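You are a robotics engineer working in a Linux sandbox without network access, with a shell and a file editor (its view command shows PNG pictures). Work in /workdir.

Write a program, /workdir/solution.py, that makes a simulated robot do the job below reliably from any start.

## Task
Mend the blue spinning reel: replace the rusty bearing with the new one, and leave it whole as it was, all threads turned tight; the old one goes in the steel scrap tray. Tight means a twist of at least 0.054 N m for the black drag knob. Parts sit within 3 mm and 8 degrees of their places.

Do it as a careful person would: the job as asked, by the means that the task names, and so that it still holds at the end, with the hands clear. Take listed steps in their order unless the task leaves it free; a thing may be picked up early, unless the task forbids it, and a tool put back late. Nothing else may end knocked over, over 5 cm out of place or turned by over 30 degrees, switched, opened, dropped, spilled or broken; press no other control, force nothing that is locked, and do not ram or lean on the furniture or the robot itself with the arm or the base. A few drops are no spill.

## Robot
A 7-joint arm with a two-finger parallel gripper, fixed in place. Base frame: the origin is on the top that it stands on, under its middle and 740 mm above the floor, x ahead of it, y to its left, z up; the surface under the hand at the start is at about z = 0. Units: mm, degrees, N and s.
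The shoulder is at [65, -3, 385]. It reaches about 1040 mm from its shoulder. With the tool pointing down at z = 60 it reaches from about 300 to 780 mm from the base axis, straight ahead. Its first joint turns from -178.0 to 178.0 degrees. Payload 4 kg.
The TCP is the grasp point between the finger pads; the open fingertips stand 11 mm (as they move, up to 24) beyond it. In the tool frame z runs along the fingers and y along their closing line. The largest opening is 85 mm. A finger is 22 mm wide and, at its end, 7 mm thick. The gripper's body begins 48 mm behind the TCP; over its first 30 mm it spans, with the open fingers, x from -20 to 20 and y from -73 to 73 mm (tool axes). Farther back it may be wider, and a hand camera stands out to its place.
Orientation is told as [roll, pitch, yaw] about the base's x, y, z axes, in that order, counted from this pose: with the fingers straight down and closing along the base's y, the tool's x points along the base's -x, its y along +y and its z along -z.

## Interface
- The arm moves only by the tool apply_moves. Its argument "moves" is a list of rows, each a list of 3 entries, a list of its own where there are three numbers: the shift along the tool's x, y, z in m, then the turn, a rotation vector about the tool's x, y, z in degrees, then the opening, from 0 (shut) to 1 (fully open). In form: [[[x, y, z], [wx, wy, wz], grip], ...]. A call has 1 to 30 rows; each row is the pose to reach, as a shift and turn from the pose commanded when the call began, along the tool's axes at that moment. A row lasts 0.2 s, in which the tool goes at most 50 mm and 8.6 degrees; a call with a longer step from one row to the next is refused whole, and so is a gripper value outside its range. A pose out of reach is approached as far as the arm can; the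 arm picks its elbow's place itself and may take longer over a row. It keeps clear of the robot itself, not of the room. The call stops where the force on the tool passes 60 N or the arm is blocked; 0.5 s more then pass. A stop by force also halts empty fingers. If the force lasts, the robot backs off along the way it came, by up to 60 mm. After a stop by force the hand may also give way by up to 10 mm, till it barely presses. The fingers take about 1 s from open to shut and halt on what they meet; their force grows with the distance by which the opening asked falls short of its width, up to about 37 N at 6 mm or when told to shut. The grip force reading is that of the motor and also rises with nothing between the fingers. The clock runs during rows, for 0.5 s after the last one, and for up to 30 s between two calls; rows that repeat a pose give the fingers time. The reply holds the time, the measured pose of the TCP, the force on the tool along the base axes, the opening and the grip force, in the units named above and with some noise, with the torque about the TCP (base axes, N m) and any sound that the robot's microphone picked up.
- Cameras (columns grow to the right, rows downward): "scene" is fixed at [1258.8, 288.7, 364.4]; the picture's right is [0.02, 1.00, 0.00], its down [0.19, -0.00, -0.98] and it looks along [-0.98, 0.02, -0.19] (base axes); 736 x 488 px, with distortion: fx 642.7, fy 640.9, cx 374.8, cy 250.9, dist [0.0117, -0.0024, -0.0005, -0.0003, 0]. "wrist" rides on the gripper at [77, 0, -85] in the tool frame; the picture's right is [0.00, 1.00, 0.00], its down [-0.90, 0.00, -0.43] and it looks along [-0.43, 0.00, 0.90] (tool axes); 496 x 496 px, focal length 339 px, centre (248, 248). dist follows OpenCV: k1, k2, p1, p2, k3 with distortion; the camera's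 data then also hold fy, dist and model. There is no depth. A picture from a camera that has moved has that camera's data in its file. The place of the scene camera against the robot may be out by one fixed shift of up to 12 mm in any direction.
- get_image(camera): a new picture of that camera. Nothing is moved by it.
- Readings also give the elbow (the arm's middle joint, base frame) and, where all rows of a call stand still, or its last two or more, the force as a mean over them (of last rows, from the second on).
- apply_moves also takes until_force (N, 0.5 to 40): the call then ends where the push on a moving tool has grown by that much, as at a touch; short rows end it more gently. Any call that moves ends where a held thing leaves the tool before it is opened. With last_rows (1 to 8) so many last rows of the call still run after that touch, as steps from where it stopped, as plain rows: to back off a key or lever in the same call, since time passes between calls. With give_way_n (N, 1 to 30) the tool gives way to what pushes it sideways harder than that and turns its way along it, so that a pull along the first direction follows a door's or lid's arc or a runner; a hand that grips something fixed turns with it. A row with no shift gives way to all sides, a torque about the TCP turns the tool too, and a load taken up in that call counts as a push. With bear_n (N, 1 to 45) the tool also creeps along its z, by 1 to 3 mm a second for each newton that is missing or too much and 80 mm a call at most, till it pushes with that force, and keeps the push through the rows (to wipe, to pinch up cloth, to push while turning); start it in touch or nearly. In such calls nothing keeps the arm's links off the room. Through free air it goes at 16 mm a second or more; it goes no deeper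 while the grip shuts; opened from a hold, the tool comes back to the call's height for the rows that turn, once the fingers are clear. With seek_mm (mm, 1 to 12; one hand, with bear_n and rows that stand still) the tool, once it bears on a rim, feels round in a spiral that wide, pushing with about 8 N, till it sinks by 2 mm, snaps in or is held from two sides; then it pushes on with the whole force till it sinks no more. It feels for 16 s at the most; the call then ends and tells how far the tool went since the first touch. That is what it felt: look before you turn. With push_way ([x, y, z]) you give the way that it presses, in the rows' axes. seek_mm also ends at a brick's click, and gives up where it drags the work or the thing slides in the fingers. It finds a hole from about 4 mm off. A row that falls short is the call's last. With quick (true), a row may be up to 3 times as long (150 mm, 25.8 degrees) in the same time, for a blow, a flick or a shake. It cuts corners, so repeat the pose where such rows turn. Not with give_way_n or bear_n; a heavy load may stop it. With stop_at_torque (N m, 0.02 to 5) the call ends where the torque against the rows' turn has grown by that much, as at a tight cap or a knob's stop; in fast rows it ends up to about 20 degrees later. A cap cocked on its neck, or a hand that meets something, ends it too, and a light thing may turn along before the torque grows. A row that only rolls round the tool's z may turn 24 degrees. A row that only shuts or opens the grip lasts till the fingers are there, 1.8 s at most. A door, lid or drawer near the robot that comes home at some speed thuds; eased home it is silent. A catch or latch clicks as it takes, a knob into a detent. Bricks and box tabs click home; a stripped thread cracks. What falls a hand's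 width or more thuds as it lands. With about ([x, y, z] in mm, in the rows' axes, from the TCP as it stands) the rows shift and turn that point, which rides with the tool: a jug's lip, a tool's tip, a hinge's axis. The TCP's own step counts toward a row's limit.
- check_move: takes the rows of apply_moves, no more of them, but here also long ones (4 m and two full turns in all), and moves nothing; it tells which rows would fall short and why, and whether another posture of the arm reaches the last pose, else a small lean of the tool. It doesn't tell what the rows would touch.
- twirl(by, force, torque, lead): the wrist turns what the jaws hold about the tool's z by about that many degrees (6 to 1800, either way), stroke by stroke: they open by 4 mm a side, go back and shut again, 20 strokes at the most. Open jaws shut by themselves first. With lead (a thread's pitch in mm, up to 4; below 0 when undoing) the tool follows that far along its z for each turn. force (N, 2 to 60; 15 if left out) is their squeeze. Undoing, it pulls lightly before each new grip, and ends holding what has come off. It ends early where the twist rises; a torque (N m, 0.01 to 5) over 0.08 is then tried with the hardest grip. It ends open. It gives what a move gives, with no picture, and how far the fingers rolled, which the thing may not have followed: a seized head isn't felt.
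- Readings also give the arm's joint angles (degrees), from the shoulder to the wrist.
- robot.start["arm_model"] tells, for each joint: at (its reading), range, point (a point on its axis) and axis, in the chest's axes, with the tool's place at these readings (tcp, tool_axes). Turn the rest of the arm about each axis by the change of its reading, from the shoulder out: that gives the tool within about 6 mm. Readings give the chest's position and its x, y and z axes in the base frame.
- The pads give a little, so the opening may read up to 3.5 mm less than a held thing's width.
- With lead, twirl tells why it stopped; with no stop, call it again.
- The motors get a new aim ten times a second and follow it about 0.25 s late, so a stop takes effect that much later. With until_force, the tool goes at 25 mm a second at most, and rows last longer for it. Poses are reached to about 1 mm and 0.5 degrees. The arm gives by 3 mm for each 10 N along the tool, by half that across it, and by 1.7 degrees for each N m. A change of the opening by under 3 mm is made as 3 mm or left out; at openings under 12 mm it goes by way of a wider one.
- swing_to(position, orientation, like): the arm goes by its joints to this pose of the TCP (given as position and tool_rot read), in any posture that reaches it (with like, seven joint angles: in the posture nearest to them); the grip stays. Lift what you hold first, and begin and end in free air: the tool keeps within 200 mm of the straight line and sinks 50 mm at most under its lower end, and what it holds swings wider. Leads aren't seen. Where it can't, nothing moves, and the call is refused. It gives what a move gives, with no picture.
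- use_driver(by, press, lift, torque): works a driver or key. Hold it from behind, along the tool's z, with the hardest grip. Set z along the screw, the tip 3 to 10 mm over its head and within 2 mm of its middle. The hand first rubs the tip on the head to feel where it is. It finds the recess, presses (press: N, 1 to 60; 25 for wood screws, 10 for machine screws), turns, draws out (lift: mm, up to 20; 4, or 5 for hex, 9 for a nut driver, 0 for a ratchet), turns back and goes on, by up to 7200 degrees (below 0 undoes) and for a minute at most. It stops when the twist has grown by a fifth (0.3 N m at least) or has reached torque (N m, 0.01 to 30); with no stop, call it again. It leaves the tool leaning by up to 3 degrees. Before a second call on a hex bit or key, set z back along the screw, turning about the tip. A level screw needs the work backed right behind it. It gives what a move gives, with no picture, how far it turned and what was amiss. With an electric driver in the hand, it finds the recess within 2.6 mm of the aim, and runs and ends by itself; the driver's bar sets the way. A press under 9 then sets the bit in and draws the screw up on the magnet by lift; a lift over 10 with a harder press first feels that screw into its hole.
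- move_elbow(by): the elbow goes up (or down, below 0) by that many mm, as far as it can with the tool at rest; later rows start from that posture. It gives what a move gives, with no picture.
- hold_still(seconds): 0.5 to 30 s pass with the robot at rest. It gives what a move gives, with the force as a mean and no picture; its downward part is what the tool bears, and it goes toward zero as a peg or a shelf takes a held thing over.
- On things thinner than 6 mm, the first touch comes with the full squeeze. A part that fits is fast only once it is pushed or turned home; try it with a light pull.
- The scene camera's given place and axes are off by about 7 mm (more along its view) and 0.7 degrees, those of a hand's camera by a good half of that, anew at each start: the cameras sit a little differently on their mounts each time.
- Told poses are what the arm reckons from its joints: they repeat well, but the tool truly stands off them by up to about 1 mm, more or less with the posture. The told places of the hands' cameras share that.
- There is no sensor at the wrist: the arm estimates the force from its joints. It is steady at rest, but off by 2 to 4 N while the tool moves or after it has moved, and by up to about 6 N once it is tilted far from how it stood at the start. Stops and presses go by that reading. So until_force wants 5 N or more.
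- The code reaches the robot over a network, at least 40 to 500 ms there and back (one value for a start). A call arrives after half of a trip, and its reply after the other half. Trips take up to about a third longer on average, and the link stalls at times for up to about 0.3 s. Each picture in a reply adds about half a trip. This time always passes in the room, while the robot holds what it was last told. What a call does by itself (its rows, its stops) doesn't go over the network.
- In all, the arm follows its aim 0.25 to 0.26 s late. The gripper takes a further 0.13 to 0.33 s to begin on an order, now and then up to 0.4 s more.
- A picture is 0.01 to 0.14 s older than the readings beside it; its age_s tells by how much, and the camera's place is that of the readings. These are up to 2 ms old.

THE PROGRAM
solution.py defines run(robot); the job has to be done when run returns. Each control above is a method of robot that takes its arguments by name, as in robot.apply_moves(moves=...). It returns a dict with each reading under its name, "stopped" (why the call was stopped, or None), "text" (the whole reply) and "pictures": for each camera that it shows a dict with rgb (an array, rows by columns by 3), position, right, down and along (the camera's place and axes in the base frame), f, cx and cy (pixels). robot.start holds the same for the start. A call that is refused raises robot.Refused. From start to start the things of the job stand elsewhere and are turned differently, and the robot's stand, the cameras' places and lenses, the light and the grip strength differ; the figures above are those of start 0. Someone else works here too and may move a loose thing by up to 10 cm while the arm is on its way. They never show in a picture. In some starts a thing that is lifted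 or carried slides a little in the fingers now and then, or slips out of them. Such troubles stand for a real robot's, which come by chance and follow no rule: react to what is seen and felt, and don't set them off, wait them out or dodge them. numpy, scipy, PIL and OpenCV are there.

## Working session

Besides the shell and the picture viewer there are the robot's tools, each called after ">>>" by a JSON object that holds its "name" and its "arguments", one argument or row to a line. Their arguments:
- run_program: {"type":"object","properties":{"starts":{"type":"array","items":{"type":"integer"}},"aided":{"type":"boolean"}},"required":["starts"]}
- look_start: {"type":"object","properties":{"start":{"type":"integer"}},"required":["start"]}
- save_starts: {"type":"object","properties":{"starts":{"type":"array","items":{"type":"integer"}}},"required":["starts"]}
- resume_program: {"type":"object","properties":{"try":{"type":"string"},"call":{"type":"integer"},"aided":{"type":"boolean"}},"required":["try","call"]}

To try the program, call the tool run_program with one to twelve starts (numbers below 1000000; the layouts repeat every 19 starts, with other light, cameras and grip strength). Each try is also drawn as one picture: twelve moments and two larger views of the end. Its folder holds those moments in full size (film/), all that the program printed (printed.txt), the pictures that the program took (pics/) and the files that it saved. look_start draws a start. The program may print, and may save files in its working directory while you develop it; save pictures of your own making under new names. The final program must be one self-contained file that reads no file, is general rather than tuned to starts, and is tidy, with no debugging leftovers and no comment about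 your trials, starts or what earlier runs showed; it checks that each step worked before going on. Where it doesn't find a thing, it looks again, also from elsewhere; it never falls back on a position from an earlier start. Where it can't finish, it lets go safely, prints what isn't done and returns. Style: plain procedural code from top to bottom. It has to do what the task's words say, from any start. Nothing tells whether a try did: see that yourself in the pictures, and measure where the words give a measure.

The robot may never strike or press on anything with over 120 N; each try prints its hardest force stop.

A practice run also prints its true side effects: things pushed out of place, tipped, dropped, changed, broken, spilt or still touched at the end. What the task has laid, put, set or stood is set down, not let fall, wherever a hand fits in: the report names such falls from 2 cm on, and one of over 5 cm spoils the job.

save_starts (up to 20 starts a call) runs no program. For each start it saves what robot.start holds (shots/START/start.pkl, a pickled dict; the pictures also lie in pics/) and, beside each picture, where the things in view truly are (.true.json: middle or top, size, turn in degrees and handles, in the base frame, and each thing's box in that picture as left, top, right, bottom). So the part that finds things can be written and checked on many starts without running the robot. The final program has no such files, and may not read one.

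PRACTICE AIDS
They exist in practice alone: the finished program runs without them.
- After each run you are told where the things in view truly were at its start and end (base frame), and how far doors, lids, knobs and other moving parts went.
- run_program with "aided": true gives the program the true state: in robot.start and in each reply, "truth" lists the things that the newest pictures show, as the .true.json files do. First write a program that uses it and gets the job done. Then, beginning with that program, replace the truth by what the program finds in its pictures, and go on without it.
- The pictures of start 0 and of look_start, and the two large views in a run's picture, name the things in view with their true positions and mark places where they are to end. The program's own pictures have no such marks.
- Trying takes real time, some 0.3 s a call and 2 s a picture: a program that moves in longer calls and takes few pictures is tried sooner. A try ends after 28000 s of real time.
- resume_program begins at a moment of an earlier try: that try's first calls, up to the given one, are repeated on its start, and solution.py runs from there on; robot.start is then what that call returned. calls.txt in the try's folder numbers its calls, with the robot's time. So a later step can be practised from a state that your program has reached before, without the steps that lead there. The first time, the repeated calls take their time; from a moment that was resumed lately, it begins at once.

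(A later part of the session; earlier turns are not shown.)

```bash
cd /workdir; sed -n '/^def run/,$p' runs/010_start0/solution.py; cut -c1-200 runs/010_start0/log.txt | grep -v "^        T" | tail -90
```

```text
def run(robot):
    note(robot.start); S['g'] = 0.
    go(robot, P(0,0,212)); fine(robot, P(0,0,212))
    Q(robot, 'above')
    touch(robot, 12, 5); Q(robot, 'touch')
    go(robot, bear_n=5, hold=4); Q(robot, 'bear')
    for i in range(4):
        roll(robot, 45, astep=8, bear_n=5); Q(robot, 'r')
    go(robot, S['cp'] + [0,0,2]); Q(robot, 'pull')
    go(robot, S['cp'] + [0,0,-2])
    for k in range(13):
        grip(robot, 46/85)
        roll(robot, -180)
        grip(robot, 0)
        r = roll(robot, 180, dz=.5, astep=8, stop_at_torque=0.2); Q(robot, 's')
        if r['stopped']: break
    for i in range(3):
        roll(robot, 1, astep=1); still(robot); Q(robot, 't')
 411.6 p [408.4, 313.5, 220.2] [-1.4, -1.5, 135.5] F [-0.2, -1.3, 0.1] T [0.1, -0.09, -0.01] w 6.7 36.0 e [0. 0. 0.]
     >> taken
go 413.3 p [405.8, 315.7, 211.9] [-1.4, -1.5, 135.5] F [0.9, 0.0, -0.4] T [-0.01, 0.0, -0.03] w 6.7 36.1 e [-1.2  0.7 -0.1]
fine 414.1 p [406.7, 315.6, 211.8] [-1.4, -1.5, 135.5] F [0.5, -0.1, -0.4] T [-0.02, 0.04, -0.07] w 6.7 36.3 e [-1.3  1.2 -0.2]
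fine 414.9 p [406.8, 314.4, 211.6] [-1.4, -1.5, 135.5] F [0.8, 0.5, -0.8] T [-0.16, 0.11, -0.04] w 6.7 36.3 e [-1.4  0.4 -0.4]
fine 415.8 p [407.5, 315.2, 211.5] [-1.4, -1.5, 135.5] F [-0.4, -0.2, -0.9] T [0.09, -0.15, -0.05] w 6.7 35.8 e [-0.9  0.8 -0.5]
fine 416.6 p [407.4, 315.5, 211.8] [-1.4, -1.5, 135.5] F [-0.6, 0.1, -0.8] T [-0.03, -0.21, -0.07] w 6.4 36.7 e [-0.6  1.2 -0.2]
Q above [  0.6   0.1 211.8] [-1.4, -1.5, 135.5] Tz -0.07 F [-0.6, 0.1, -0.8] 6.4 -48.8 | [407.0, 315.0, 188.0] -44.0 0 [180.0, 195.0]
touch 418.5 p [407.1, 315.0, 206.4] [-1.4, -1.5, 135.5] F [0.5, 1.3, 0.8] T [-0.15, 0.0, -0.05] w 6.7 36.0 e [0. 0. 0.]
     >> stopped in row 5: the force on the tool changed by as much as was asked; the commanded pose now lies on the row's line, as far along as the tool got
Q touch [  0.1  -0.1 206.4] [-1.4, -1.5, 135.5] Tz -0.05 F [0.5, 1.3, 0.8] 6.7 -48.4 | [407.0, 315.0, 182.0] -44.0 0 [174.0, 190.0]
go 420.4 p [407.1, 315.0, 206.4] [-1.4, -1.5, 135.5] F [-0.6, 0.5, 4.9] T [-0.17, 0.04, -0.07] w 6.7 36.1 e [0. 0. 0.]
Q bear [  0.1  -0.1 206.4] [-1.4, -1.5, 135.5] Tz -0.07 F [-0.6, 0.5, 4.9] 6.7 -48.4 | [407.0, 315.0, 182.0] -44.0 0 [174.0, 190.0]
roll 422.4 p [407.3, 315.2, 206.2] [-0.2, -1.8, 90.3] F [-0.6, -2.3, 5.0] T [0.16, 0.04, -0.12] w 6.4 36.2 e [0. 0. 0.]
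Q r [  0.4  -0.1 206.2] [-0.2, -1.8, 90.3] Tz -0.12 F [-0.6, -2.3, 5.0] 6.4 -88.3 | [407.0, 315.0, 182.0] -90.0 0 [174.0, 190.0]
roll 424.5 p [407.6, 315.0, 206.1] [1.1, -1.8, 45.2] F [1.7, -0.6, 3.5] T [0.08, 0.11, 0.05] w 6.4 36.7 e [0. 0. 0.]
Q r [  0.4  -0.4 206.1] [1.1, -1.8, 45.2] Tz 0.05 F [1.7, -0.6, 3.5] 6.4 -128.4 | [407.0, 315.0, 182.0] -135.0 0 [174.0, 190.0]
roll 426.6 p [407.6, 314.7, 205.9] [1.9, -0.7, 0.3] F [-0.9, -1.2, 3.2] T [-0.16, -0.43, -0.03] w 6.7 36.2 e [0. 0. 0.]
Q r [  0.2  -0.6 205.9] [1.9, -0.7, 0.3] Tz -0.03 F [-0.9, -1.2, 3.2] 6.7 -169.7 | [407.0, 315.0, 182.0] -180.0 0 [174.0, 189.0]
roll 428.1 p [409.1, 319.3, 206.1] [2.3, -0.3, -16.4] F [4.5, 7.5, 0.0] T [0.13, -0.38, -0.08] w 6.7 36.4 e [0. 0. 0.]
     >> out of reach, approached as far as the arm can: row 3 (row 3: joint 7 at its end (1 is at the shoulder); short by 0.0 mm and 6.0 degrees)
Q r [  4.5   1.6 206.1] [2.3, -0.3, -16.4] Tz -0.08 F [4.5, 7.5, 0.0] 6.7 -176.7 | [408.0, 320.0, 182.0] 164.0 0 [174.0, 189.0]
go 429.2 p [408.8, 318.9, 206.4] [2.4, -0.2, -16.4] F [4.8, 8.0, -3.5] T [0.18, -0.38, -0.06] w 6.7 35.4 e [-0.3 -0.4 -1.7]
Q pull [  4.    1.5 206.4] [2.4, -0.2, -16.4] Tz -0.06 F [4.8, 8.0, -3.5] 6.7 -175.7 | [408.0, 319.0, 182.0] 164.0 0 [174.0, 190.0]
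go 430.2 p [409.0, 319.0, 206.3] [2.3, -0.1, -16.4] F [5.9, 8.3, -0.7] T [0.2, -0.25, -0.12] w 6.7 36.1 e [-0.1 -0.3  0.2]
grip 432.1 p [409.2, 319.2, 206.1] [2.3, -0.1, -16.4] F [-0.4, -1.9, -0.4] T [0.13, 0.0, -0.11] w 46.1 0.0 e [ 0.1 -0.1  0. ]
roll 435.1 p [406.9, 315.2, 205.4] [-1.8, -0.5, 164.0] F [-1.4, -0.4, -1.6] T [0.05, -0.31, 0.0] w 46.1 0.1 e [-2.2 -4.1 -0.7]
grip 437.0 p [408.6, 319.0, 205.7] [-2.4, -0.3, 163.4] F [3.1, 6.8, -1.1] T [0.05, -0.25, -0.02] w 6.7 35.8 e [-0.5 -0.3 -0.4]
roll 442.8 p [410.3, 317.2, 205.5] [2.5, -0.1, -16.3] F [9.0, 4.7, 0.0] T [0.16, -0.36, -0.06] w 6.7 36.3 e [ 1.2 -2.1 -0.1]
Q s [  3.9  -0.8 205.5] [2.5, -0.1, -16.3] Tz -0.06 F [9.0, 4.7, 0.0] 6.7 -175.2 | [410.0, 318.0, 181.0] -16.0 0 [173.0, 189.0]
grip 444.9 p [410.7, 317.5, 205.2] [2.6, 0.0, -16.3] F [-0.6, -1.4, -0.6] T [0.09, -0.16, -0.01] w 46.1 0.1 e [ 1.6 -1.8 -0.4]
roll 447.9 p [407.0, 315.8, 205.3] [-2.0, -0.3, 163.6] F [0.4, -0.7, -0.5] T [0.14, 0.06, -0.19] w 46.1 0.1 e [-2.1 -3.5 -0.3]
grip 449.7 p [408.0, 318.3, 205.6] [-2.5, -0.2, 163.6] F [1.8, 3.8, -0.9] T [0.27, -0.23, -0.12] w 6.7 36.1 e [-1.1 -1.  -0. ]
roll 456.9 p [412.4, 315.8, 206.1] [2.4, -0.3, -16.6] F [11.9, 3.5, -0.7] T [0.11, -0.16, 0.05] w 6.7 36.4 e [ 3.3 -3.5  1. ]
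Q s [  4.4  -3.3 206.1] [2.4, -0.3, -16.6] Tz 0.05 F [11.9, 3.5, -0.7] 6.7 -175.5 | [409.0, 317.0, 181.0] 163.0 0 [173.0, 189.0]
grip 459.4 p [413.3, 316.7, 205.3] [2.4, -0.2, -16.5] F [0.0, 0.4, -0.3] T [-0.06, 0.09, -0.05] w 46.1 0.0 e [ 4.2 -2.6  0.2]
roll 462.4 p [407.3, 315.3, 204.3] [-1.8, -0.3, 163.7] F [1.6, -1.1, -1.3] T [0.18, 0.28, -0.07] w 46.1 0.1 e [-1.8 -4.  -0.8]
grip 464.1 p [408.2, 318.3, 204.7] [-2.3, -0.2, 163.6] F [2.6, 4.1, -0.3] T [0.27, -0.03, -0.14] w 6.7 35.9 e [-0.9 -1.  -0.4]
roll 471.5 p [412.0, 315.9, 205.3] [2.5, -0.2, -16.3] F [10.6, 3.8, -1.6] T [0.26, -0.21, -0.17] w 6.7 36.1 e [ 2.9 -3.5  0.7]
Q s [  4.2  -2.9 205.3] [2.5, -0.2, -16.3] Tz -0.17 F [10.6, 3.8, -1.6] 6.7 -175.2 | [410.0, 317.0, 181.0] -16.0 0 [173.0, 189.0]
grip 474.0 p [412.7, 316.4, 204.6] [2.4, -0.1, -16.3] F [-0.9, -1.2, -1.8] T [0.24, -0.24, -0.2] w 46.1 0.2 e [ 3.6 -3.  -0. ]
roll 477.2 p [407.4, 315.6, 204.1] [-2.1, -0.2, 163.5] F [-0.7, -0.5, -0.6] T [-0.02, -0.15, -0.18] w 46.1 0.0 e [-1.7 -3.8 -0.5]
grip 478.8 p [407.9, 318.1, 203.9] [-2.5, -0.1, 163.6] F [2.4, 3.0, -0.4] T [0.34, 0.0, -0.11] w 6.7 35.8 e [-1.2 -1.3 -0.7]
roll 485.1 p [411.7, 316.0, 204.5] [2.3, -0.3, -16.5] F [11.7, 2.2, -0.1] T [0.29, -0.06, -0.13] w 6.7 36.5 e [ 2.6 -3.4  0.4]
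Q s [  4.   -2.6 204.5] [2.3, -0.3, -16.5] Tz -0.13 F [11.7, 2.2, -0.1] 6.7 -175.4 | [409.0, 317.0, 180.0] 164.0 0 [172.0, 188.0]
grip 487.6 p [412.6, 316.7, 203.9] [2.3, -0.2, -16.4] F [-1.0, -1.6, -0.5] T [0.18, -0.15, -0.22] w 46.1 0.1 e [ 3.5 -2.7 -0.2]
roll 490.7 p [407.5, 315.6, 204.0] [-2.1, -0.6, 163.5] F [0.7, -0.7, -0.6] T [0.06, 0.1, -0.22] w 46.1 0.0 e [-1.6 -3.8 -0.1]
grip 492.6 p [407.7, 317.8, 203.4] [-2.3, -0.5, 163.6] F [3.2, 3.5, -1.0] T [0.24, 0.06, -0.09] w 6.7 36.6 e [-1.4 -1.6 -0.7]
roll 498.4 p [411.7, 316.1, 203.7] [2.4, -0.3, -16.4] F [10.7, 2.0, -0.2] T [0.28, -0.04, -0.14] w 6.7 36.4 e [ 2.6 -3.3  0.1]
Q s [  4.1  -2.5 203.7] [2.4, -0.3, -16.4] Tz -0.14 F [10.7, 2.0, -0.2] 6.7 -175.3 | [409.0, 317.0, 180.0] -16.0 0 [172.0, 187.0]
grip 501.1 p [412.0, 316.4, 203.4] [2.5, -0.3, -16.4] F [-0.9, -1.5, -0.8] T [0.27, -0.09, -0.04] w 46.1 0.0 e [ 2.9 -3.  -0.2]
roll 504.1 p [407.2, 314.8, 203.6] [-2.0, -0.3, 163.6] F [-0.4, -0.4, 0.0] T [0.11, -0.08, -0.05] w 46.1 0.1 e [-1.9 -4.6 -0. ]
grip 505.8 p [408.1, 317.6, 203.1] [-2.3, -0.1, 163.8] F [1.5, 2.9, -1.4] T [0.14, -0.16, -0.17] w 6.7 36.4 e [-1.  -1.8 -0.5]
roll 515.9 p [411.4, 315.7, 203.2] [2.4, -0.3, -16.6] F [11.2, 4.4, -1.5] T [0.11, 0.06, -0.18] w 6.7 36.2 e [ 2.3 -3.7  0.1]
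Q s [  3.6  -2.6 203.2] [2.4, -0.3, -16.6] Tz -0.18 F [11.2, 4.4, -1.5] 6.7 -175.4 | [409.0, 317.0, 179.0] 163.0 0 [171.0, 187.0]
grip 518.6 p [411.8, 316.0, 202.8] [2.3, -0.2, -16.6] F [-0.1, -0.3, -1.8] T [0.03, 0.02, -0.16] w 46.1 0.1 e [ 2.7 -3.4 -0.3]
roll 521.6 p [407.5, 315.0, 202.5] [-2.0, -0.4, 163.9] F [0.2, -0.6, -1.4] T [0.3, 0.07, -0.12] w 46.1 0.0 e [-1.6 -4.4 -0.6]
grip 523.5 p [407.3, 317.6, 202.5] [-2.3, -0.4, 163.8] F [0.6, 1.7, -1.6] T [0.19, -0.14, -0.04] w 6.7 36.0 e [-1.8 -1.8 -0.6]
roll 529.3 p [411.7, 316.1, 202.6] [2.3, -0.2, -16.6] F [10.1, 3.1, 0.7] T [0.2, -0.3, -0.13] w 6.7 37.0 e [ 2.5 -3.3 -0. ]
Q s [  4.1  -2.5 202.6] [2.3, -0.2, -16.6] Tz -0.13 F [10.1, 3.1, 0.7] 6.7 -175.5 | [409.0, 317.0, 178.0] -17.0 0 [170.0, 186.0]
grip 531.4 p [411.8, 316.2, 202.5] [2.3, -0.2, -16.6] F [0.2, -0.5, 0.6] T [0.13, -0.08, -0.11] w 46.1 0.0 e [ 2.6 -3.2 -0.1]
roll 534.6 p [407.3, 314.8, 202.0] [-2.0, -0.4, 163.5] F [0.8, -0.3, 0.8] T [0.02, 0.09, -0.09] w 46.1 0.2 e [-1.9 -4.6 -0.6]
grip 536.3 p [407.8, 317.1, 202.2] [-2.4, -0.3, 163.5] F [0.4, 2.7, 1.3] T [0.18, -0.29, -0.15] w 6.7 36.1 e [-1.4 -2.3 -0.4]
roll 543.9 p [410.9, 315.9, 202.2] [2.4, -0.3, -16.3] F [10.0, 5.4, 0.4] T [0.11, -0.2, -0.1] w 6.7 36.6 e [ 1.7 -3.5  0.1]
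Q s [  3.4  -2.1 202.2] [2.4, -0.3, -16.3] Tz -0.1 F [10.0, 5.4, 0.4] 6.7 -175.2 | [409.0, 317.0, 178.0] 164.0 0 [170.0, 185.0]
grip 546.0 p [411.0, 315.9, 202.1] [2.4, -0.2, -16.4] F [0.4, 0.6, 0.5] T [0.0, 0.06, -0.08] w 46.1 0.0 e [ 1.8 -3.5 -0. ]
roll 549.1 p [407.0, 315.6, 202.1] [-1.8, -0.3, 163.6] F [0.3, -0.9, -1.5] T [0.06, 0.02, -0.15] w 46.1 0.1 e [-2.2 -3.8 -0. ]
grip 550.8 p [407.3, 317.1, 201.9] [-2.1, -0.3, 163.6] F [1.2, 2.8, -1.7] T [0.03, -0.04, -0.21] w 6.7 36.0 e [-1.9 -2.3 -0.2]
roll 554.6 p [409.1, 318.9, 201.8] [-0.8, -1.9, 99.5] F [-0.7, -0.7, -1.2] T [0.0, -0.29, -0.18] w 6.4 36.2 e [0. 0. 0.]
     >> stopped in row 9: the torque grew by the amount asked; the commanded pose is now the measured one
Q s [  4.2   1.3 201.8] [-0.8, -1.9, 99.5] Tz -0.18 F [-0.7, -0.7, -1.2] 6.4 -105.9 | [409.0, 317.0, 177.0] 99.0 0 [170.0, 185.0]
roll 555.7 p [409.2, 318.9, 201.8] [-0.8, -1.9, 98.5] F [-0.9, 0.2, -0.8] T [-0.05, -0.22, -0.17] w 6.4 36.5 e [0.1 0.  0. ]
still 556.8 p [409.2, 318.9, 201.8] [-0.8, -1.9, 98.5] F [-0.7, 0.2, -1.0] T [-0.06, -0.21, -0.17] w 6.4 36.2 e [0.1 0.  0. ]
Q t [  4.3   1.2 201.8] [-0.8, -1.9, 98.5] Tz -0.17 F [-0.7, 0.2, -1.0] 6.4 -106.8 | [409.0, 317.0, 177.0] 98.0 0 [170.0, 185.0]
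roll 557.9 p [409.2, 318.9, 201.8] [-0.7, -1.9, 97.5] F [-0.5, -0.2, -1.5] T [-0.01, -0.17, -0.12] w 6.4 36.6 e [0.1 0.  0. ]
still 559.0 p [409.2, 318.9, 201.8] [-0.7, -1.9, 97.5] F [-0.5, -0.2, -1.4] T [-0.01, -0.17, -0.11] w 6.4 36.6 e [0.1 0.  0. ]
Q t [  4.3   1.2 201.8] [-0.7, -1.9, 97.5] Tz -0.11 F [-0.5, -0.2, -1.4] 6.4 -107.6 | [409.0, 317.0, 177.0] 97.0 0 [170.0, 185.0]
roll 560.1 p [409.2, 318.9, 201.8] [-0.7, -1.9, 96.5] F [0.2, -0.3, -0.1] T [0.01, -0.04, -0.07] w 6.4 36.0 e [0.1 0.  0. ]
still 561.2 p [409.2, 318.9, 201.8] [-0.7, -1.9, 96.5] F [0.3, -0.2, -0.2] T [0.01, -0.03, -0.07] w 6.4 35.5 e [0.1 0.  0. ]
Q t [  4.3   1.2 201.8] [-0.7, -1.9, 96.5] Tz -0.07 F [0.3, -0.2, -0.2] 6.4 -108.4 | [409.0, 317.0, 177.0] 96.0 0 [170.0, 185.0]
```

```bash
cd /workdir; sed -n '/^def run/,$p' runs/003_start0/solution.py; cut -c1-200 runs/003_start0/printed.txt | head -70;  sed -n '/^def run/,$p' runs/004_start0/solution.py
```

```text
def run(robot):
    note(robot.start); S['g'] = 1.0
    K = np.array([407., 315, 0])
    B = np.array([470., 250, 0])
    go(robot, B + [0, 0, 300], down(-45))
    B = np.array([380., 170, 0])
    go(robot, B + [0, 0, 300], down(-45))
    for g in [0, 0.1, 0.25, 0.45, 0.7]:
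        goto(robot, B + [0, 0, 50], grip=g)
        touch(robot, 25)
        note(robot.hold_still(seconds=0.5), 'still')
        go(robot, B + [0, 0, 50])
    go(robot, B + [0, 0, 260])
    go(robot, K + [0, 0, 260], down(-135))
    for w in [0, 12, 24, 38, 46]:
        goto(robot, K + [0, 0, 215], down(-135), grip=w / 85)
        touch(robot, 25)
        note(robot.hold_still(seconds=0.5), 'still')
        go(robot, K + [0, 0, 215])
    goto(robot, K + [0, 0, 215], down(-135), grip=24 / 85)
    goto(robot, K + [0, 0, 202], down(-135))
    grip(robot, 0)
    snap(robot, 'fin')
    print(S['r']['text'])
    print(snap(robot, 'fin_s', 'scene')['truth'])
 t 0.0 p [261.0, 383.1, 357.9] [0.1, -0.1, -0.1] F [0.0, 0.0, 0.0] T [0.0, 0.0, 0.0] w 85.1 gf 0.1 stop None ['scene', 'wrist']
go t 2.1 p [470.2, 249.2, 299.0] [-0.1, 0.2, -44.9] F [-0.2, -0.4, -0.3] T [-0.07, -0.16, -0.07] w 85.1 gf 0.1 stop None []
go t 3.7 p [379.2, 171.1, 300.9] [0.2, 0.0, -44.8] F [0.4, 0.2, 0.6] T [-0.07, -0.04, -0.05] w 85.1 gf 0.1 stop None []
go t 6.2 p [380.3, 169.1, 49.7] [0.0, -0.2, -44.9] F [0.5, -0.3, -0.4] T [0.03, 0.04, -0.09] w 0.0 gf 20.5 stop None []
go t 7.1 p [380.4, 170.0, 49.6] [0.0, -0.2, -44.9] F [1.0, -0.2, -0.1] T [0.0, 0.11, -0.17] w 0.0 gf 20.5 stop None []
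touch t 10.0 p [380.4, 170.6, 38.3] [0.0, -0.2, -44.9] F [0.0, 0.0, -0.3] T [-0.14, -0.1, 0.02] w 0.0 gf 26.9 stop stopped in row 11: the force on the tool changed by as much as was asked; the command
     >> stopped in row 11: the force on the tool changed by as much as was asked; the commanded pose now lies on the row's line, as far along as the tool got
still t 11.1 p [380.4, 170.6, 38.3] [0.0, -0.2, -44.9] F [0.0, 0.0, -0.5] T [-0.14, -0.11, 0.02] w 0.0 gf 27.0 stop None []
     >> mean force: [0.08, 0.06, -0.48]
go t 12.0 p [379.7, 169.1, 50.0] [0.1, -0.2, -45.0] F [0.7, 0.0, 0.8] T [-0.08, -0.03, -0.07] w 0.0 gf 20.2 stop None []
go t 13.2 p [380.2, 170.4, 49.8] [0.0, -0.2, -44.9] F [0.6, -0.4, 0.5] T [0.0, -0.01, -0.14] w 8.0 gf 0.0 stop None []
go t 14.1 p [380.3, 170.5, 49.9] [0.0, -0.2, -44.9] F [0.6, -0.4, 0.6] T [0.0, 0.0, -0.13] w 8.0 gf 0.1 stop None []
touch t 16.8 p [380.2, 170.2, 38.6] [0.0, -0.2, -44.9] F [-0.4, -1.6, 0.8] T [0.13, -0.27, -0.03] w 8.0 gf 0.1 stop stopped in row 10: the force on the tool changed by as much as was asked; the comman
     >> stopped in row 10: the force on the tool changed by as much as was asked; the commanded pose now lies on the row's line, as far along as the tool got
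still t 17.9 p [380.2, 170.2, 38.6] [0.0, -0.2, -44.9] F [-0.3, -1.4, 0.7] T [0.12, -0.26, -0.03] w 8.0 gf 0.5 stop None []
     >> mean force: [-0.3, -1.41, 0.82]
go t 18.8 p [379.4, 169.9, 50.1] [0.1, -0.2, -44.9] F [-0.6, -0.8, 0.2] T [0.24, -0.11, -0.16] w 8.0 gf 0.1 stop None []
go t 20.2 p [380.5, 169.9, 49.9] [0.0, -0.2, -44.9] F [-0.7, -0.6, 0.2] T [0.21, -0.13, -0.22] w 20.8 gf 0.1 stop None []
go t 21.1 p [379.4, 169.6, 49.8] [0.0, -0.2, -44.9] F [-1.5, -1.4, -0.4] T [0.28, -0.19, -0.11] w 20.8 gf 0.1 stop None []
touch t 23.9 p [380.2, 169.7, 38.4] [0.0, -0.2, -44.9] F [0.0, -0.5, 0.9] T [0.01, -0.11, -0.16] w 20.8 gf 0.2 stop stopped in row 11: the force on the tool changed by as much as was asked; the comman
     >> stopped in row 11: the force on the tool changed by as much as was asked; the commanded pose now lies on the row's line, as far along as the tool got
still t 25.0 p [380.2, 169.7, 38.4] [0.0, -0.2, -44.9] F [0.0, -0.5, 0.8] T [0.02, -0.11, -0.16] w 20.8 gf 0.0 stop None []
     >> mean force: [-0.06, -0.49, 0.75]
go t 25.9 p [379.5, 170.5, 49.6] [0.1, -0.2, -44.9] F [0.1, -1.1, -0.2] T [0.05, -0.09, -0.17] w 20.8 gf 0.1 stop None []
go t 27.1 p [379.7, 169.8, 50.1] [0.0, -0.2, -44.9] F [0.3, -1.0, -0.3] T [0.19, 0.02, -0.18] w 38.1 gf 0.1 stop None []
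go t 27.9 p [381.2, 169.7, 50.1] [0.1, -0.2, -44.9] F [-0.1, -0.7, -1.0] T [0.19, -0.16, -0.05] w 38.1 gf 0.2 stop None []
touch t 31.0 p [380.9, 170.2, 37.1] [0.1, -0.2, -44.9] F [0.5, -1.4, -0.3] T [0.18, 0.09, -0.18] w 38.1 gf 0.0 stop stopped in row 12: the force on the tool changed by as much as was asked; the comman
     >> stopped in row 12: the force on the tool changed by as much as was asked; the commanded pose now lies on the row's line, as far along as the tool got
still t 32.1 p [380.9, 170.2, 37.1] [0.1, -0.2, -44.9] F [0.5, -1.2, -0.6] T [0.17, 0.09, -0.18] w 38.1 gf 0.2 stop None []
     >> mean force: [0.51, -1.26, -0.51]
go t 33.0 p [379.1, 170.0, 50.1] [0.0, -0.2, -44.9] F [1.7, 0.1, -0.6] T [-0.11, 0.18, -0.12] w 38.1 gf 0.1 stop None []
go t 34.2 p [380.4, 170.0, 50.3] [0.0, -0.2, -44.9] F [1.6, 0.4, -0.8] T [-0.17, 0.15, -0.2] w 60.0 gf 0.1 stop None []
go t 35.0 p [379.4, 170.1, 49.1] [0.0, -0.2, -44.9] F [1.6, -0.7, -0.3] T [0.11, 0.06, -0.15] w 60.0 gf 0.0 stop None []
touch t 38.4 p [380.4, 169.6, 33.3] [0.0, -0.2, -44.9] F [0.5, -1.3, 1.2] T [0.23, -0.05, -0.05] w 60.0 gf 0.1 stop stopped in row 14: the force on the tool changed by as much as was asked; the comman
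     >> stopped in row 14: the force on the tool changed by as much as was asked; the commanded pose now lies on the row's line, as far along as the tool got
still t 39.5 p [380.4, 169.6, 33.3] [0.0, -0.2, -44.9] F [0.4, -1.3, 1.0] T [0.22, -0.05, -0.04] w 60.0 gf 0.1 stop None []
     >> mean force: [0.52, -1.33, 1.08]
go t 40.4 p [379.2, 170.4, 49.8] [0.0, -0.2, -44.9] F [0.1, -0.9, -0.4] T [0.09, -0.01, 0.04] w 60.0 gf 0.0 stop None []
go t 42.2 p [379.6, 169.6, 260.7] [0.2, -0.2, -44.9] F [0.4, 0.4, -0.9] T [-0.02, 0.0, -0.02] w 60.0 gf 0.0 stop None []
go t 45.3 p [407.8, 315.1, 259.6] [0.0, -0.1, -135.3] F [1.1, -0.9, -0.1] T [0.04, 0.16, -0.17] w 60.0 gf 0.0 stop None []
go t 46.8 p [407.0, 314.6, 214.5] [0.0, -0.2, -135.1] F [0.2, -1.3, -0.5] T [0.21, -0.06, -0.16] w 0.0 gf 26.0 stop None []
go t 47.6 p [407.3, 315.2, 215.4] [-0.3, 0.2, -134.7] F [0.3, -0.1, -0.6] T [-0.05, -0.05, -0.25] w 0.0 gf 30.0 stop None []
touch t 49.5 p [407.1, 315.4, 209.2] [-0.3, 0.1, -134.6] F [0.2, -0.8, 0.8] T [0.11, 0.01, -0.09] w 0.0 gf 30.1 stop stopped in row 6: the force on the tool changed by as much as was asked; the comman
     >> stopped in row 6: the force on the tool changed by as much as was asked; the commanded pose now lies on the row's line, as far along as the tool got
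still t 50.7 p [407.3, 315.5, 209.2] [-0.3, 0.2, -134.6] F [0.5, -0.8, 0.5] T [0.12, 0.0, -0.09] w 0.0 gf 29.9 stop None []
     >> mean force: [0.42, -0.72, 0.48]
go t 51.5 p [407.2, 315.0, 215.4] [-0.3, 0.2, -134.6] F [-1.0, -0.4, -0.9] T [-0.06, -0.22, -0.12] w 0.0 gf 29.4 stop None []
go t 52.8 p [406.9, 315.2, 214.2] [0.0, -0.1, -135.1] F [0.3, -0.3, -0.4] T [0.08, -0.19, -0.22] w 12.0 gf 0.0 stop None []
go t 53.7 p [407.0, 314.3, 215.4] [0.4, 0.2, -135.1] F [-0.1, -0.4, -0.8] T [0.1, -0.14, -0.17] w 12.0 gf 0.2 stop None []
touch t 57.1 p [406.2, 314.5, 200.1] [0.4, 0.2, -135.1] F [-0.4, -0.4, 0.6] T [-0.05, -0.01, -0.06] w 12.0 gf 0.1 stop stopped in row 14: the force on the tool changed by as much as was asked; the com
     >> stopped in row 14: the force on the tool changed by as much as was asked; the commanded pose now lies on the row's line, as far along as the tool got
still t 58.3 p [406.4, 314.7, 200.1] [0.4, 0.2, -135.1] F [-0.3, -0.2, 0.2] T [-0.04, -0.02, -0.07] w 12.0 gf 0.3 stop None []
     >> mean force: [-0.23, -0.32, 0.31]
go t 59.1 p [406.9, 315.2, 214.5] [0.4, 0.3, -135.1] F [-0.1, -1.4, -0.4] T [0.18, 0.03, -0.03] w 12.0 gf 0.1 stop None []
go t 60.5 p [407.2, 315.1, 215.4] [0.0, -0.1, -135.1] F [0.3, -0.9, 0.9] T [-0.06, -0.06, -0.11] w 24.0 gf 0.1 stop None []
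go t 61.3 p [407.2, 315.2, 215.5] [0.0, -0.1, -135.1] F [0.3, -0.9, 0.7] T [-0.06, -0.06, -0.11] w 24.0 gf 0.0 stop None []
touch t 64.9 p [407.0, 314.3, 198.8] [0.0, -0.1, -135.1] F [-0.4, 0.3, 0.6] T [-0.15, -0.04, -0.06] w 24.0 gf 0.0 stop stopped in row 15: the force on the tool changed by as much as was asked; the com
     >> stopped in row 15: the force on the tool changed by as much as was asked; the commanded pose now lies on the row's line, as far along as the tool got
still t 66.0 p [407.0, 314.3, 198.8] [0.0, -0.1, -135.1] F [-0.4, 0.3, 0.3] T [-0.15, -0.05, -0.05] w 24.0 gf 0.0 stop None []
     >> mean force: [-0.43, 0.31, 0.41]
go t 66.8 p [407.0, 315.6, 214.5] [0.0, -0.1, -135.1] F [-1.2, 0.3, -0.9] T [-0.07, -0.21, -0.11] w 24.0 gf 0.1 stop None []
go t 68.2 p [407.1, 314.5, 215.5] [0.0, -0.1, -134.6] F [-1.1, 0.7, -1.0] T [-0.09, -0.17, -0.04] w 38.1 gf 0.1 stop None []
go t 69.0 p [407.3, 315.7, 214.7] [-0.3, 0.3, -135.1] F [-0.1, -0.5, -0.4] T [0.02, -0.07, -0.04] w 38.1 gf 0.0 stop None []
touch t 72.9 p [407.5, 315.1, 195.1] [-0.3, 0.2, -135.1] F [0.8, -0.7, 0.6] T [0.03, 0.09, -0.02] w 38.1 gf 0.4 stop stopped in row 16: the force on the tool changed by as much as was asked; the comma
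     >> stopped in row 16: the force on the tool changed by as much as was asked; the commanded pose now lies on the row's line, as far along as the tool got
still t 74.1 p [407.4, 315.2, 195.2] [-0.3, 0.3, -135.1] F [0.8, -0.5, 0.3] T [0.04, 0.08, -0.03] w 38.1 gf 0.0 stop None []
     >> mean force: [0.87, -0.62, 0.37]
go t 74.9 p [406.7, 315.1, 214.9] [-0.3, 0.3, -135.1] F [-0.6, 0.0, -0.7] T [0.0, -0.13, -0.18] w 38.1 gf 0.0 stop None []
go t 76.2 p [406.9, 315.0, 214.6] [0.0, -0.1, -135.1] F [-1.6, -0.2, -1.6] T [-0.03, -0.25, -0.21] w 46.1 gf 0.0 stop None []
go t 77.1 p [406.9, 315.0, 214.7] [0.0, -0.1, -135.1] F [-1.6, -0.2, -1.5] T [-0.04, -0.25, -0.21] w 46.1 gf 0.1 stop None []
def run(robot):
    note(robot.start); S['g'] = 0.
    grip(robot, 0.25)
    go(robot, [407,315,201], down(-135))
    grip(robot, 0)
    for i in range(4):
        roll(robot, -10, astep=3)
    snap(robot, 'a0')
    roll(robot, -140, dz=-0.4)
    snap(robot, 'a1')
    for k in range(8):
        grip(robot, 0.25)
        go(robot, S['cp'] + [0,0,14])
        roll(robot, 360 if k==0 else 360)
        snap(robot, f'b{k}')
        go(robot, S['cp'] + [0,0,-14])
        grip(robot, 0)
        roll(robot, -360, dz=-1)
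        still(robot)
        go(robot, S['cp'] + [0,0,2], tag='pull')
        r = still(robot)
        snap(robot, f'c{k}')
        if r['contact_force'][2] > -3: break
        go(robot, S['cp'] + [0,0,-2])
    go(robot, S['cp'] + [0,0,20], step=2, until_force=8)
    snap(robot, 'd')
```

```bash
cd /workdir; grep -v "^  *T \|mean force" runs/004_start0/printed.txt | cut -c1-175 | head -14; echo; sed -n '/^def run/,$p' runs/006_start0/solution.py | head -50;  grep -v "^  *T \|mean force" runs/006_start0/log.txt | cut -c1-175 | head -50
```

```text
def run(robot):
    note(robot.start); S['g'] = 0.
    grip(robot, 0.25)
    go(robot, [407,315,201], down(-135))
    tq(robot,0); tq(robot,0); tq(robot,0)
    grip(robot, 0)
    tq(robot,1)
    for i in range(8):
        roll(robot, -5, astep=2); tq(robot,0)
    tq(robot,1)
    for i in range(40):
        roll(robot, 3 if i < 24 else 8, astep=1); tq(robot, i % 5 == 4)
 88.7 p [407.2, 315.0, 202.3] [0.1, 0.0, -135.1] F [1.9, -0.7, -1.1] T [-0.36, -0.03, -0.06] w 6.4 36.6 e [0. 0. 0.]
grip 89.9 p [406.8, 315.1, 202.3] [0.1, 0.0, -135.1] F [-0.7, -0.5, 0.2] T [-0.06, -0.19, -0.13] w 20.8 0.1 e [-0.4  0.1  0. ]
go 90.8 p [406.7, 315.1, 200.9] [0.1, 0.0, -135.1] F [-0.6, -0.1, 0.3] T [-0.1, -0.17, -0.14] w 20.8 0.0 e [-0.3  0.1 -0.1]
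Q -135.1 201.1 Tz -0.15 Fz 0.5 20.8 None None
Q -135.1 201.1 Tz -0.14 Fz 0.5 20.8 None None
Q -135.1 201.1 Tz -0.13 Fz 0.5 20.8 None None
grip 95.6 p [407.0, 314.9, 201.0] [0.2, 0.0, -135.1] F [0.1, -0.5, 0.5] T [-0.25, -0.17, -0.12] w 6.4 36.4 e [ 0.  -0.1  0. ]
Q -135.1 201.0 Tz -0.11 Fz 0.5 6.4 45.0 [169.0, 185.0]
roll 98.2 p [407.0, 314.9, 201.0] [0.2, 0.0, -130.0] F [-0.5, -0.7, -1.2] T [0.06, -0.26, -0.26] w 6.4 36.2 e [ 0.  -0.1  0. ]
Q -130.0 201.0 Tz -0.25 Fz -1.1 6.4 None None
roll 100.6 p [407.0, 314.9, 201.0] [0.3, 0.0, -125.2] F [0.7, -0.4, -1.0] T [0.02, -0.06, -0.28] w 6.4 36.3 e [ 0.  -0.1  0. ]
Q -125.2 201.0 Tz -0.26 Fz -0.8 6.4 None None
roll 103.0 p [407.0, 314.9, 201.1] [0.2, 0.0, -120.2] F [1.4, -0.3, 0.2] T [-0.03, 0.12, -0.13] w 6.4 36.2 e [ 0.  -0.1  0.1]
Q -120.2 201.1 Tz -0.13 Fz 0.2 6.4 None None
roll 105.4 p [407.0, 314.9, 201.1] [0.3, 0.0, -115.2] F [2.0, -1.2, -0.1] T [0.09, 0.16, -0.04] w 6.4 36.5 e [ 0.  -0.1  0.1]
Q -115.2 201.1 Tz -0.03 Fz -0.1 6.4 None None
roll 107.8 p [407.0, 314.8, 201.1] [0.2, 0.0, -110.1] F [2.8, 0.4, -1.5] T [-0.2, -0.03, -0.16] w 6.4 36.3 e [ 0.  -0.2  0.1]
Q -110.1 201.1 Tz -0.15 Fz -1.6 6.4 None None
roll 110.2 p [407.0, 314.8, 201.1] [0.2, 0.0, -104.9] F [-0.1, -1.4, 0.1] T [0.12, -0.14, -0.16] w 6.4 36.3 e [ 0.  -0.2  0.1]
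Q -104.9 201.1 Tz -0.16 Fz 0.3 6.4 None None
roll 112.5 p [407.0, 314.8, 201.1] [0.3, 0.0, -100.2] F [2.1, 0.3, 0.1] T [0.01, -0.06, -0.04] w 6.4 36.1 e [ 0.  -0.2  0.1]
Q -100.2 201.1 Tz -0.04 Fz 0.2 6.4 None None
roll 114.9 p [407.0, 314.8, 201.1] [0.2, 0.0, -94.8] F [1.2, -1.0, -1.0] T [0.08, -0.02, -0.13] w 6.4 36.2 e [ 0.  -0.2  0.1]
Q -94.8 201.1 Tz -0.13 Fz -0.9 6.4 None None
Q -94.8 201.1 Tz -0.14 Fz -0.8 6.4 85.0 [169.0, 185.0]
roll 118.7 p [407.0, 314.8, 201.1] [0.3, 0.0, -97.9] F [2.5, -0.7, 0.1] T [0.04, -0.09, -0.08] w 6.4 36.2 e [ 0.  -0.2  0.1]
Q -97.9 201.1 Tz -0.07 Fz 0.2 6.4 None None
roll 121.0 p [407.0, 314.8, 201.1] [0.3, 0.0, -100.7] F [-0.4, -1.0, 0.1] T [0.11, -0.34, -0.06] w 6.4 36.2 e [ 0.  -0.2  0.1]
Q -100.7 201.1 Tz -0.06 Fz -0.1 6.4 None None
roll 123.4 p [407.0, 314.8, 201.1] [0.2, 0.0, -103.9] F [0.2, -1.2, -0.3] T [0.13, 0.01, 0.0] w 6.4 36.5 e [ 0.  -0.2  0.1]
Q -103.9 201.1 Tz 0.0 Fz -0.5 6.4 None None
roll 125.8 p [407.0, 314.8, 201.1] [0.2, 0.0, -107.0] F [-0.2, -1.2, -0.2] T [0.15, -0.04, -0.11] w 6.4 35.5 e [ 0.  -0.2  0.1]
Q -107.0 201.1 Tz -0.11 Fz -0.2 6.4 None None
roll 128.2 p [407.0, 314.8, 201.1] [0.2, 0.0, -110.0] F [-1.0, -0.6, -0.1] T [-0.09, -0.14, -0.01] w 6.4 36.4 e [ 0.  -0.2  0.1]
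Q -110.0 201.1 Tz -0.02 Fz -0.4 6.4 70.0 [169.0, 185.0]
roll 130.8 p [407.0, 314.9, 201.1] [0.2, 0.0, -113.0] F [-1.7, -1.5, -0.1] T [0.13, -0.36, 0.0] w 6.4 36.3 e [ 0.  -0.1  0.1]
Q -113.0 201.1 Tz 0.0 Fz -0.4 6.4 None None
roll 133.2 p [407.0, 314.9, 201.1] [0.2, 0.0, -115.8] F [0.0, -0.4, -1.0] T [-0.1, 0.03, -0.03] w 6.4 36.5 e [ 0.  -0.1  0.1]
Q -115.8 201.1 Tz -0.04 Fz -1.2 6.4 None None
roll 135.5 p [407.0, 314.9, 201.1] [0.1, 0.0, -118.9] F [0.1, -0.1, -0.6] T [-0.04, -0.02, -0.1] w 6.4 36.2 e [ 0.  -0.1  0.1]
Q -118.9 201.1 Tz -0.1 Fz -0.7 6.4 None None
roll 137.9 p [407.0, 314.9, 201.1] [0.1, 0.0, -121.8] F [-0.6, 0.6, -0.9] T [-0.07, -0.05, 0.02] w 6.4 36.2 e [ 0.  -0.1  0.1]
Q -121.8 201.1 Tz 0.01 Fz -1.0 6.4 None None
roll 140.3 p [407.0, 314.9, 201.0] [0.1, 0.0, -125.0] F [0.1, -1.1, -1.0] T [0.08, -0.05, 0.01] w 6.4 36.5 e [ 0.  -0.1  0. ]
Q -125.0 201.0 Tz 0.01 Fz -1.2 6.4 55.0 [169.0, 185.0]
roll 142.9 p [407.0, 314.9, 201.0] [0.1, 0.0, -127.9] F [0.0, -0.2, -0.5] T [-0.01, -0.08, 0.01] w 6.4 35.8 e [ 0.  -0.1  0. ]
Q -127.9 201.0 Tz 0.0 Fz -0.6 6.4 None None
roll 145.3 p [407.0, 314.9, 201.0] [0.1, 0.0, -130.7] F [-0.5, 0.5, 0.4] T [-0.01, 0.04, 0.01] w 6.4 36.2 e [ 0.  -0.1  0. ]
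Q -130.7 201.0 Tz 0.0 Fz 0.3 6.4 None None
roll 147.7 p [407.0, 314.9, 201.0] [0.1, 0.0, -133.8] F [0.6, -1.3, -0.6] T [0.11, 0.03, 0.07] w 6.7 35.8 e [ 0.  -0.1  0. ]
```

```bash
cd /workdir; grep -v "^  *T \|mean force" runs/006_start0/log.txt | cut -c1-175 | sed -n 51,112p | grep -v ^Q; grep "^Q" runs/006_start0/log.txt | grep -v None
```

```text
roll 150.1 p [407.0, 314.9, 201.0] [0.1, 0.0, -136.0] F [0.4, -0.4, 0.4] T [-0.07, 0.0, 0.51] w 6.7 35.9 e [ 0.  -0.1  0. ]
roll 152.4 p [407.1, 315.0, 201.0] [0.1, 0.1, -138.4] F [0.4, 0.4, -0.9] T [-0.17, 0.2, 0.72] w 7.7 36.6 e [0.1 0.  0. ]
roll 155.0 p [407.0, 315.0, 201.1] [0.3, 0.1, -141.1] F [0.9, -0.4, -0.4] T [0.06, -0.23, 0.91] w 8.8 36.8 e [0.  0.  0.1]
roll 157.4 p [407.0, 315.1, 201.1] [0.3, 0.2, -144.3] F [1.6, -1.5, -0.6] T [0.08, -0.18, 0.72] w 9.9 37.2 e [0.  0.1 0.1]
roll 159.8 p [406.9, 315.0, 201.1] [0.3, 0.2, -147.0] F [2.5, -2.0, 0.2] T [0.04, -0.14, 0.98] w 11.2 37.1 e [-0.1  0.   0.1]
roll 162.2 p [406.9, 315.0, 201.1] [0.3, 0.1, -149.9] F [3.0, -2.8, 0.3] T [0.08, -0.11, 0.93] w 12.5 36.9 e [-0.1  0.   0.1]
roll 164.6 p [407.0, 315.0, 201.1] [0.2, 0.1, -153.0] F [2.3, -1.8, -0.2] T [0.0, -0.17, 1.07] w 13.6 36.8 e [0.  0.  0.1]
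roll 167.2 p [406.9, 315.1, 201.1] [0.4, 0.3, -155.6] F [2.1, -2.3, -0.7] T [0.11, -0.16, 1.17] w 14.7 36.5 e [-0.1  0.1  0.1]
roll 169.6 p [406.9, 315.1, 201.0] [0.3, 0.2, -158.6] F [3.2, -2.2, -1.3] T [0.08, -0.1, 1.12] w 16.3 37.3 e [-0.1  0.1  0. ]
roll 171.9 p [407.0, 315.1, 201.0] [0.2, 0.1, -161.4] F [1.4, -1.6, -0.6] T [0.08, -0.33, 1.38] w 17.6 36.8 e [0.  0.1 0. ]
roll 174.3 p [407.3, 314.9, 200.9] [-0.2, 0.2, -165.2] F [0.7, -1.9, 0.1] T [0.16, -0.25, 0.99] w 19.2 37.0 e [ 0.3 -0.1 -0.1]
roll 177.7 p [409.2, 315.2, 202.2] [-0.1, 0.7, -173.4] F [5.4, -0.1, -0.3] T [0.06, -0.27, 0.85] w 21.1 37.1 e [2.2 0.2 1.2]
roll 181.3 p [412.1, 314.3, 209.4] [-0.2, 0.7, 177.4] F [4.6, -3.4, 14.1] T [-0.18, -0.04, 0.0] w 0.0 27.4 e [ 5.1 -0.7  8.4]
roll 184.7 p [411.2, 314.1, 209.5] [-0.3, 0.7, 169.0] F [4.3, -4.7, 13.8] T [0.0, -0.04, -0.01] w 0.0 27.5 e [ 4.2 -0.9  8.5]
roll 188.1 p [410.8, 314.0, 209.4] [-0.3, 0.1, 160.7] F [2.5, -4.8, 14.5] T [-0.03, 0.07, -0.09] w 0.0 27.2 e [ 3.8 -1.   8.4]
roll 191.4 p [410.4, 314.3, 209.2] [-0.3, 0.1, 153.2] F [2.9, -4.9, 14.5] T [0.11, 0.1, -0.07] w 0.0 27.1 e [ 3.4 -0.7  8.2]
roll 194.5 p [409.6, 314.4, 209.4] [0.0, 0.3, 148.3] F [-1.1, -0.8, 1.2] T [0.06, -0.1, -0.12] w 0.0 28.8 e [0. 0. 0.]
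     >> stopped in row 5: the held thing left the tool; the commanded pose is now the measured one
roll 198.1 p [409.9, 313.9, 209.6] [-0.2, 0.2, 140.3] F [-0.2, -0.2, 0.0] T [-0.04, -0.06, -0.14] w 0.0 29.5 e [ 0.3 -0.5  0.2]
roll 201.4 p [409.9, 314.4, 209.4] [-0.3, 0.1, 132.3] F [-0.3, -1.3, -1.4] T [0.22, -0.02, 0.0] w 0.0 30.0 e [0.3 0.  0. ]
roll 204.8 p [409.8, 314.4, 209.4] [-0.4, 0.1, 124.5] F [-0.1, 1.0, -1.6] T [-0.13, -0.02, 0.05] w 0.0 29.7 e [0.2 0.  0. ]
roll 208.2 p [409.7, 314.3, 209.6] [-0.4, 0.0, 116.3] F [0.5, -0.7, 0.0] T [0.04, 0.01, -0.07] w 0.0 29.9 e [ 0.1 -0.1  0.2]
roll 211.6 p [410.4, 314.3, 209.5] [-0.3, 0.4, 108.5] F [0.8, -0.4, -0.4] T [-0.01, -0.06, -0.12] w 0.0 29.7 e [ 0.8 -0.1  0.1]
roll 215.2 p [410.4, 314.1, 209.5] [-0.3, 0.3, 100.5] F [0.0, -0.9, -1.1] T [0.08, -0.11, -0.08] w 0.0 29.6 e [ 0.8 -0.3  0.1]
roll 218.6 p [410.6, 314.6, 209.4] [-0.4, 0.2, 92.5] F [-0.8, 0.1, -0.4] T [0.02, -0.13, -0.02] w 0.0 30.1 e [1.  0.2 0. ]
roll 222.0 p [410.6, 314.1, 209.5] [-0.4, 0.1, 84.2] F [-0.8, -1.2, 0.1] T [0.04, -0.05, -0.08] w 0.0 29.6 e [ 1.  -0.3  0.1]
roll 225.3 p [410.4, 314.2, 209.5] [-0.5, 0.1, 76.6] F [0.1, -1.0, -0.8] T [0.25, 0.0, -0.07] w 0.0 29.6 e [ 0.8 -0.2  0.1]
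roll 228.7 p [410.4, 313.9, 209.4] [-0.4, 0.0, 68.4] F [-0.2, -0.8, -0.3] T [0.04, -0.08, -0.13] w 0.0 29.8 e [ 0.8 -0.5  0. ]
Q -135.1 201.0 Tz -0.11 Fz 0.5 6.4 45.0 [169.0, 185.0]
Q -94.8 201.1 Tz -0.14 Fz -0.8 6.4 85.0 [169.0, 185.0]
Q -110.0 201.1 Tz -0.02 Fz -0.4 6.4 70.0 [169.0, 185.0]
Q -125.0 201.0 Tz 0.01 Fz -1.2 6.4 55.0 [169.0, 185.0]
Q -138.5 201.1 Tz 0.67 Fz -0.6 8.0 45.0 [169.0, 185.0]
Q -153.0 201.1 Tz 1.05 Fz -0.2 13.6 45.0 [169.0, 185.0]
Q -173.4 202.3 Tz 0.82 Fz -0.2 21.1 45.0 [169.0, 185.0]
Q 148.3 209.4 Tz -0.12 Fz 0.4 0.0 45.0 [169.0, 185.0]
Q 108.5 209.5 Tz -0.11 Fz -0.7 0.0 45.0 [169.0, 185.0]
Q 68.5 209.4 Tz -0.13 Fz -0.5 0.0 45.0 [169.0, 185.0]
```

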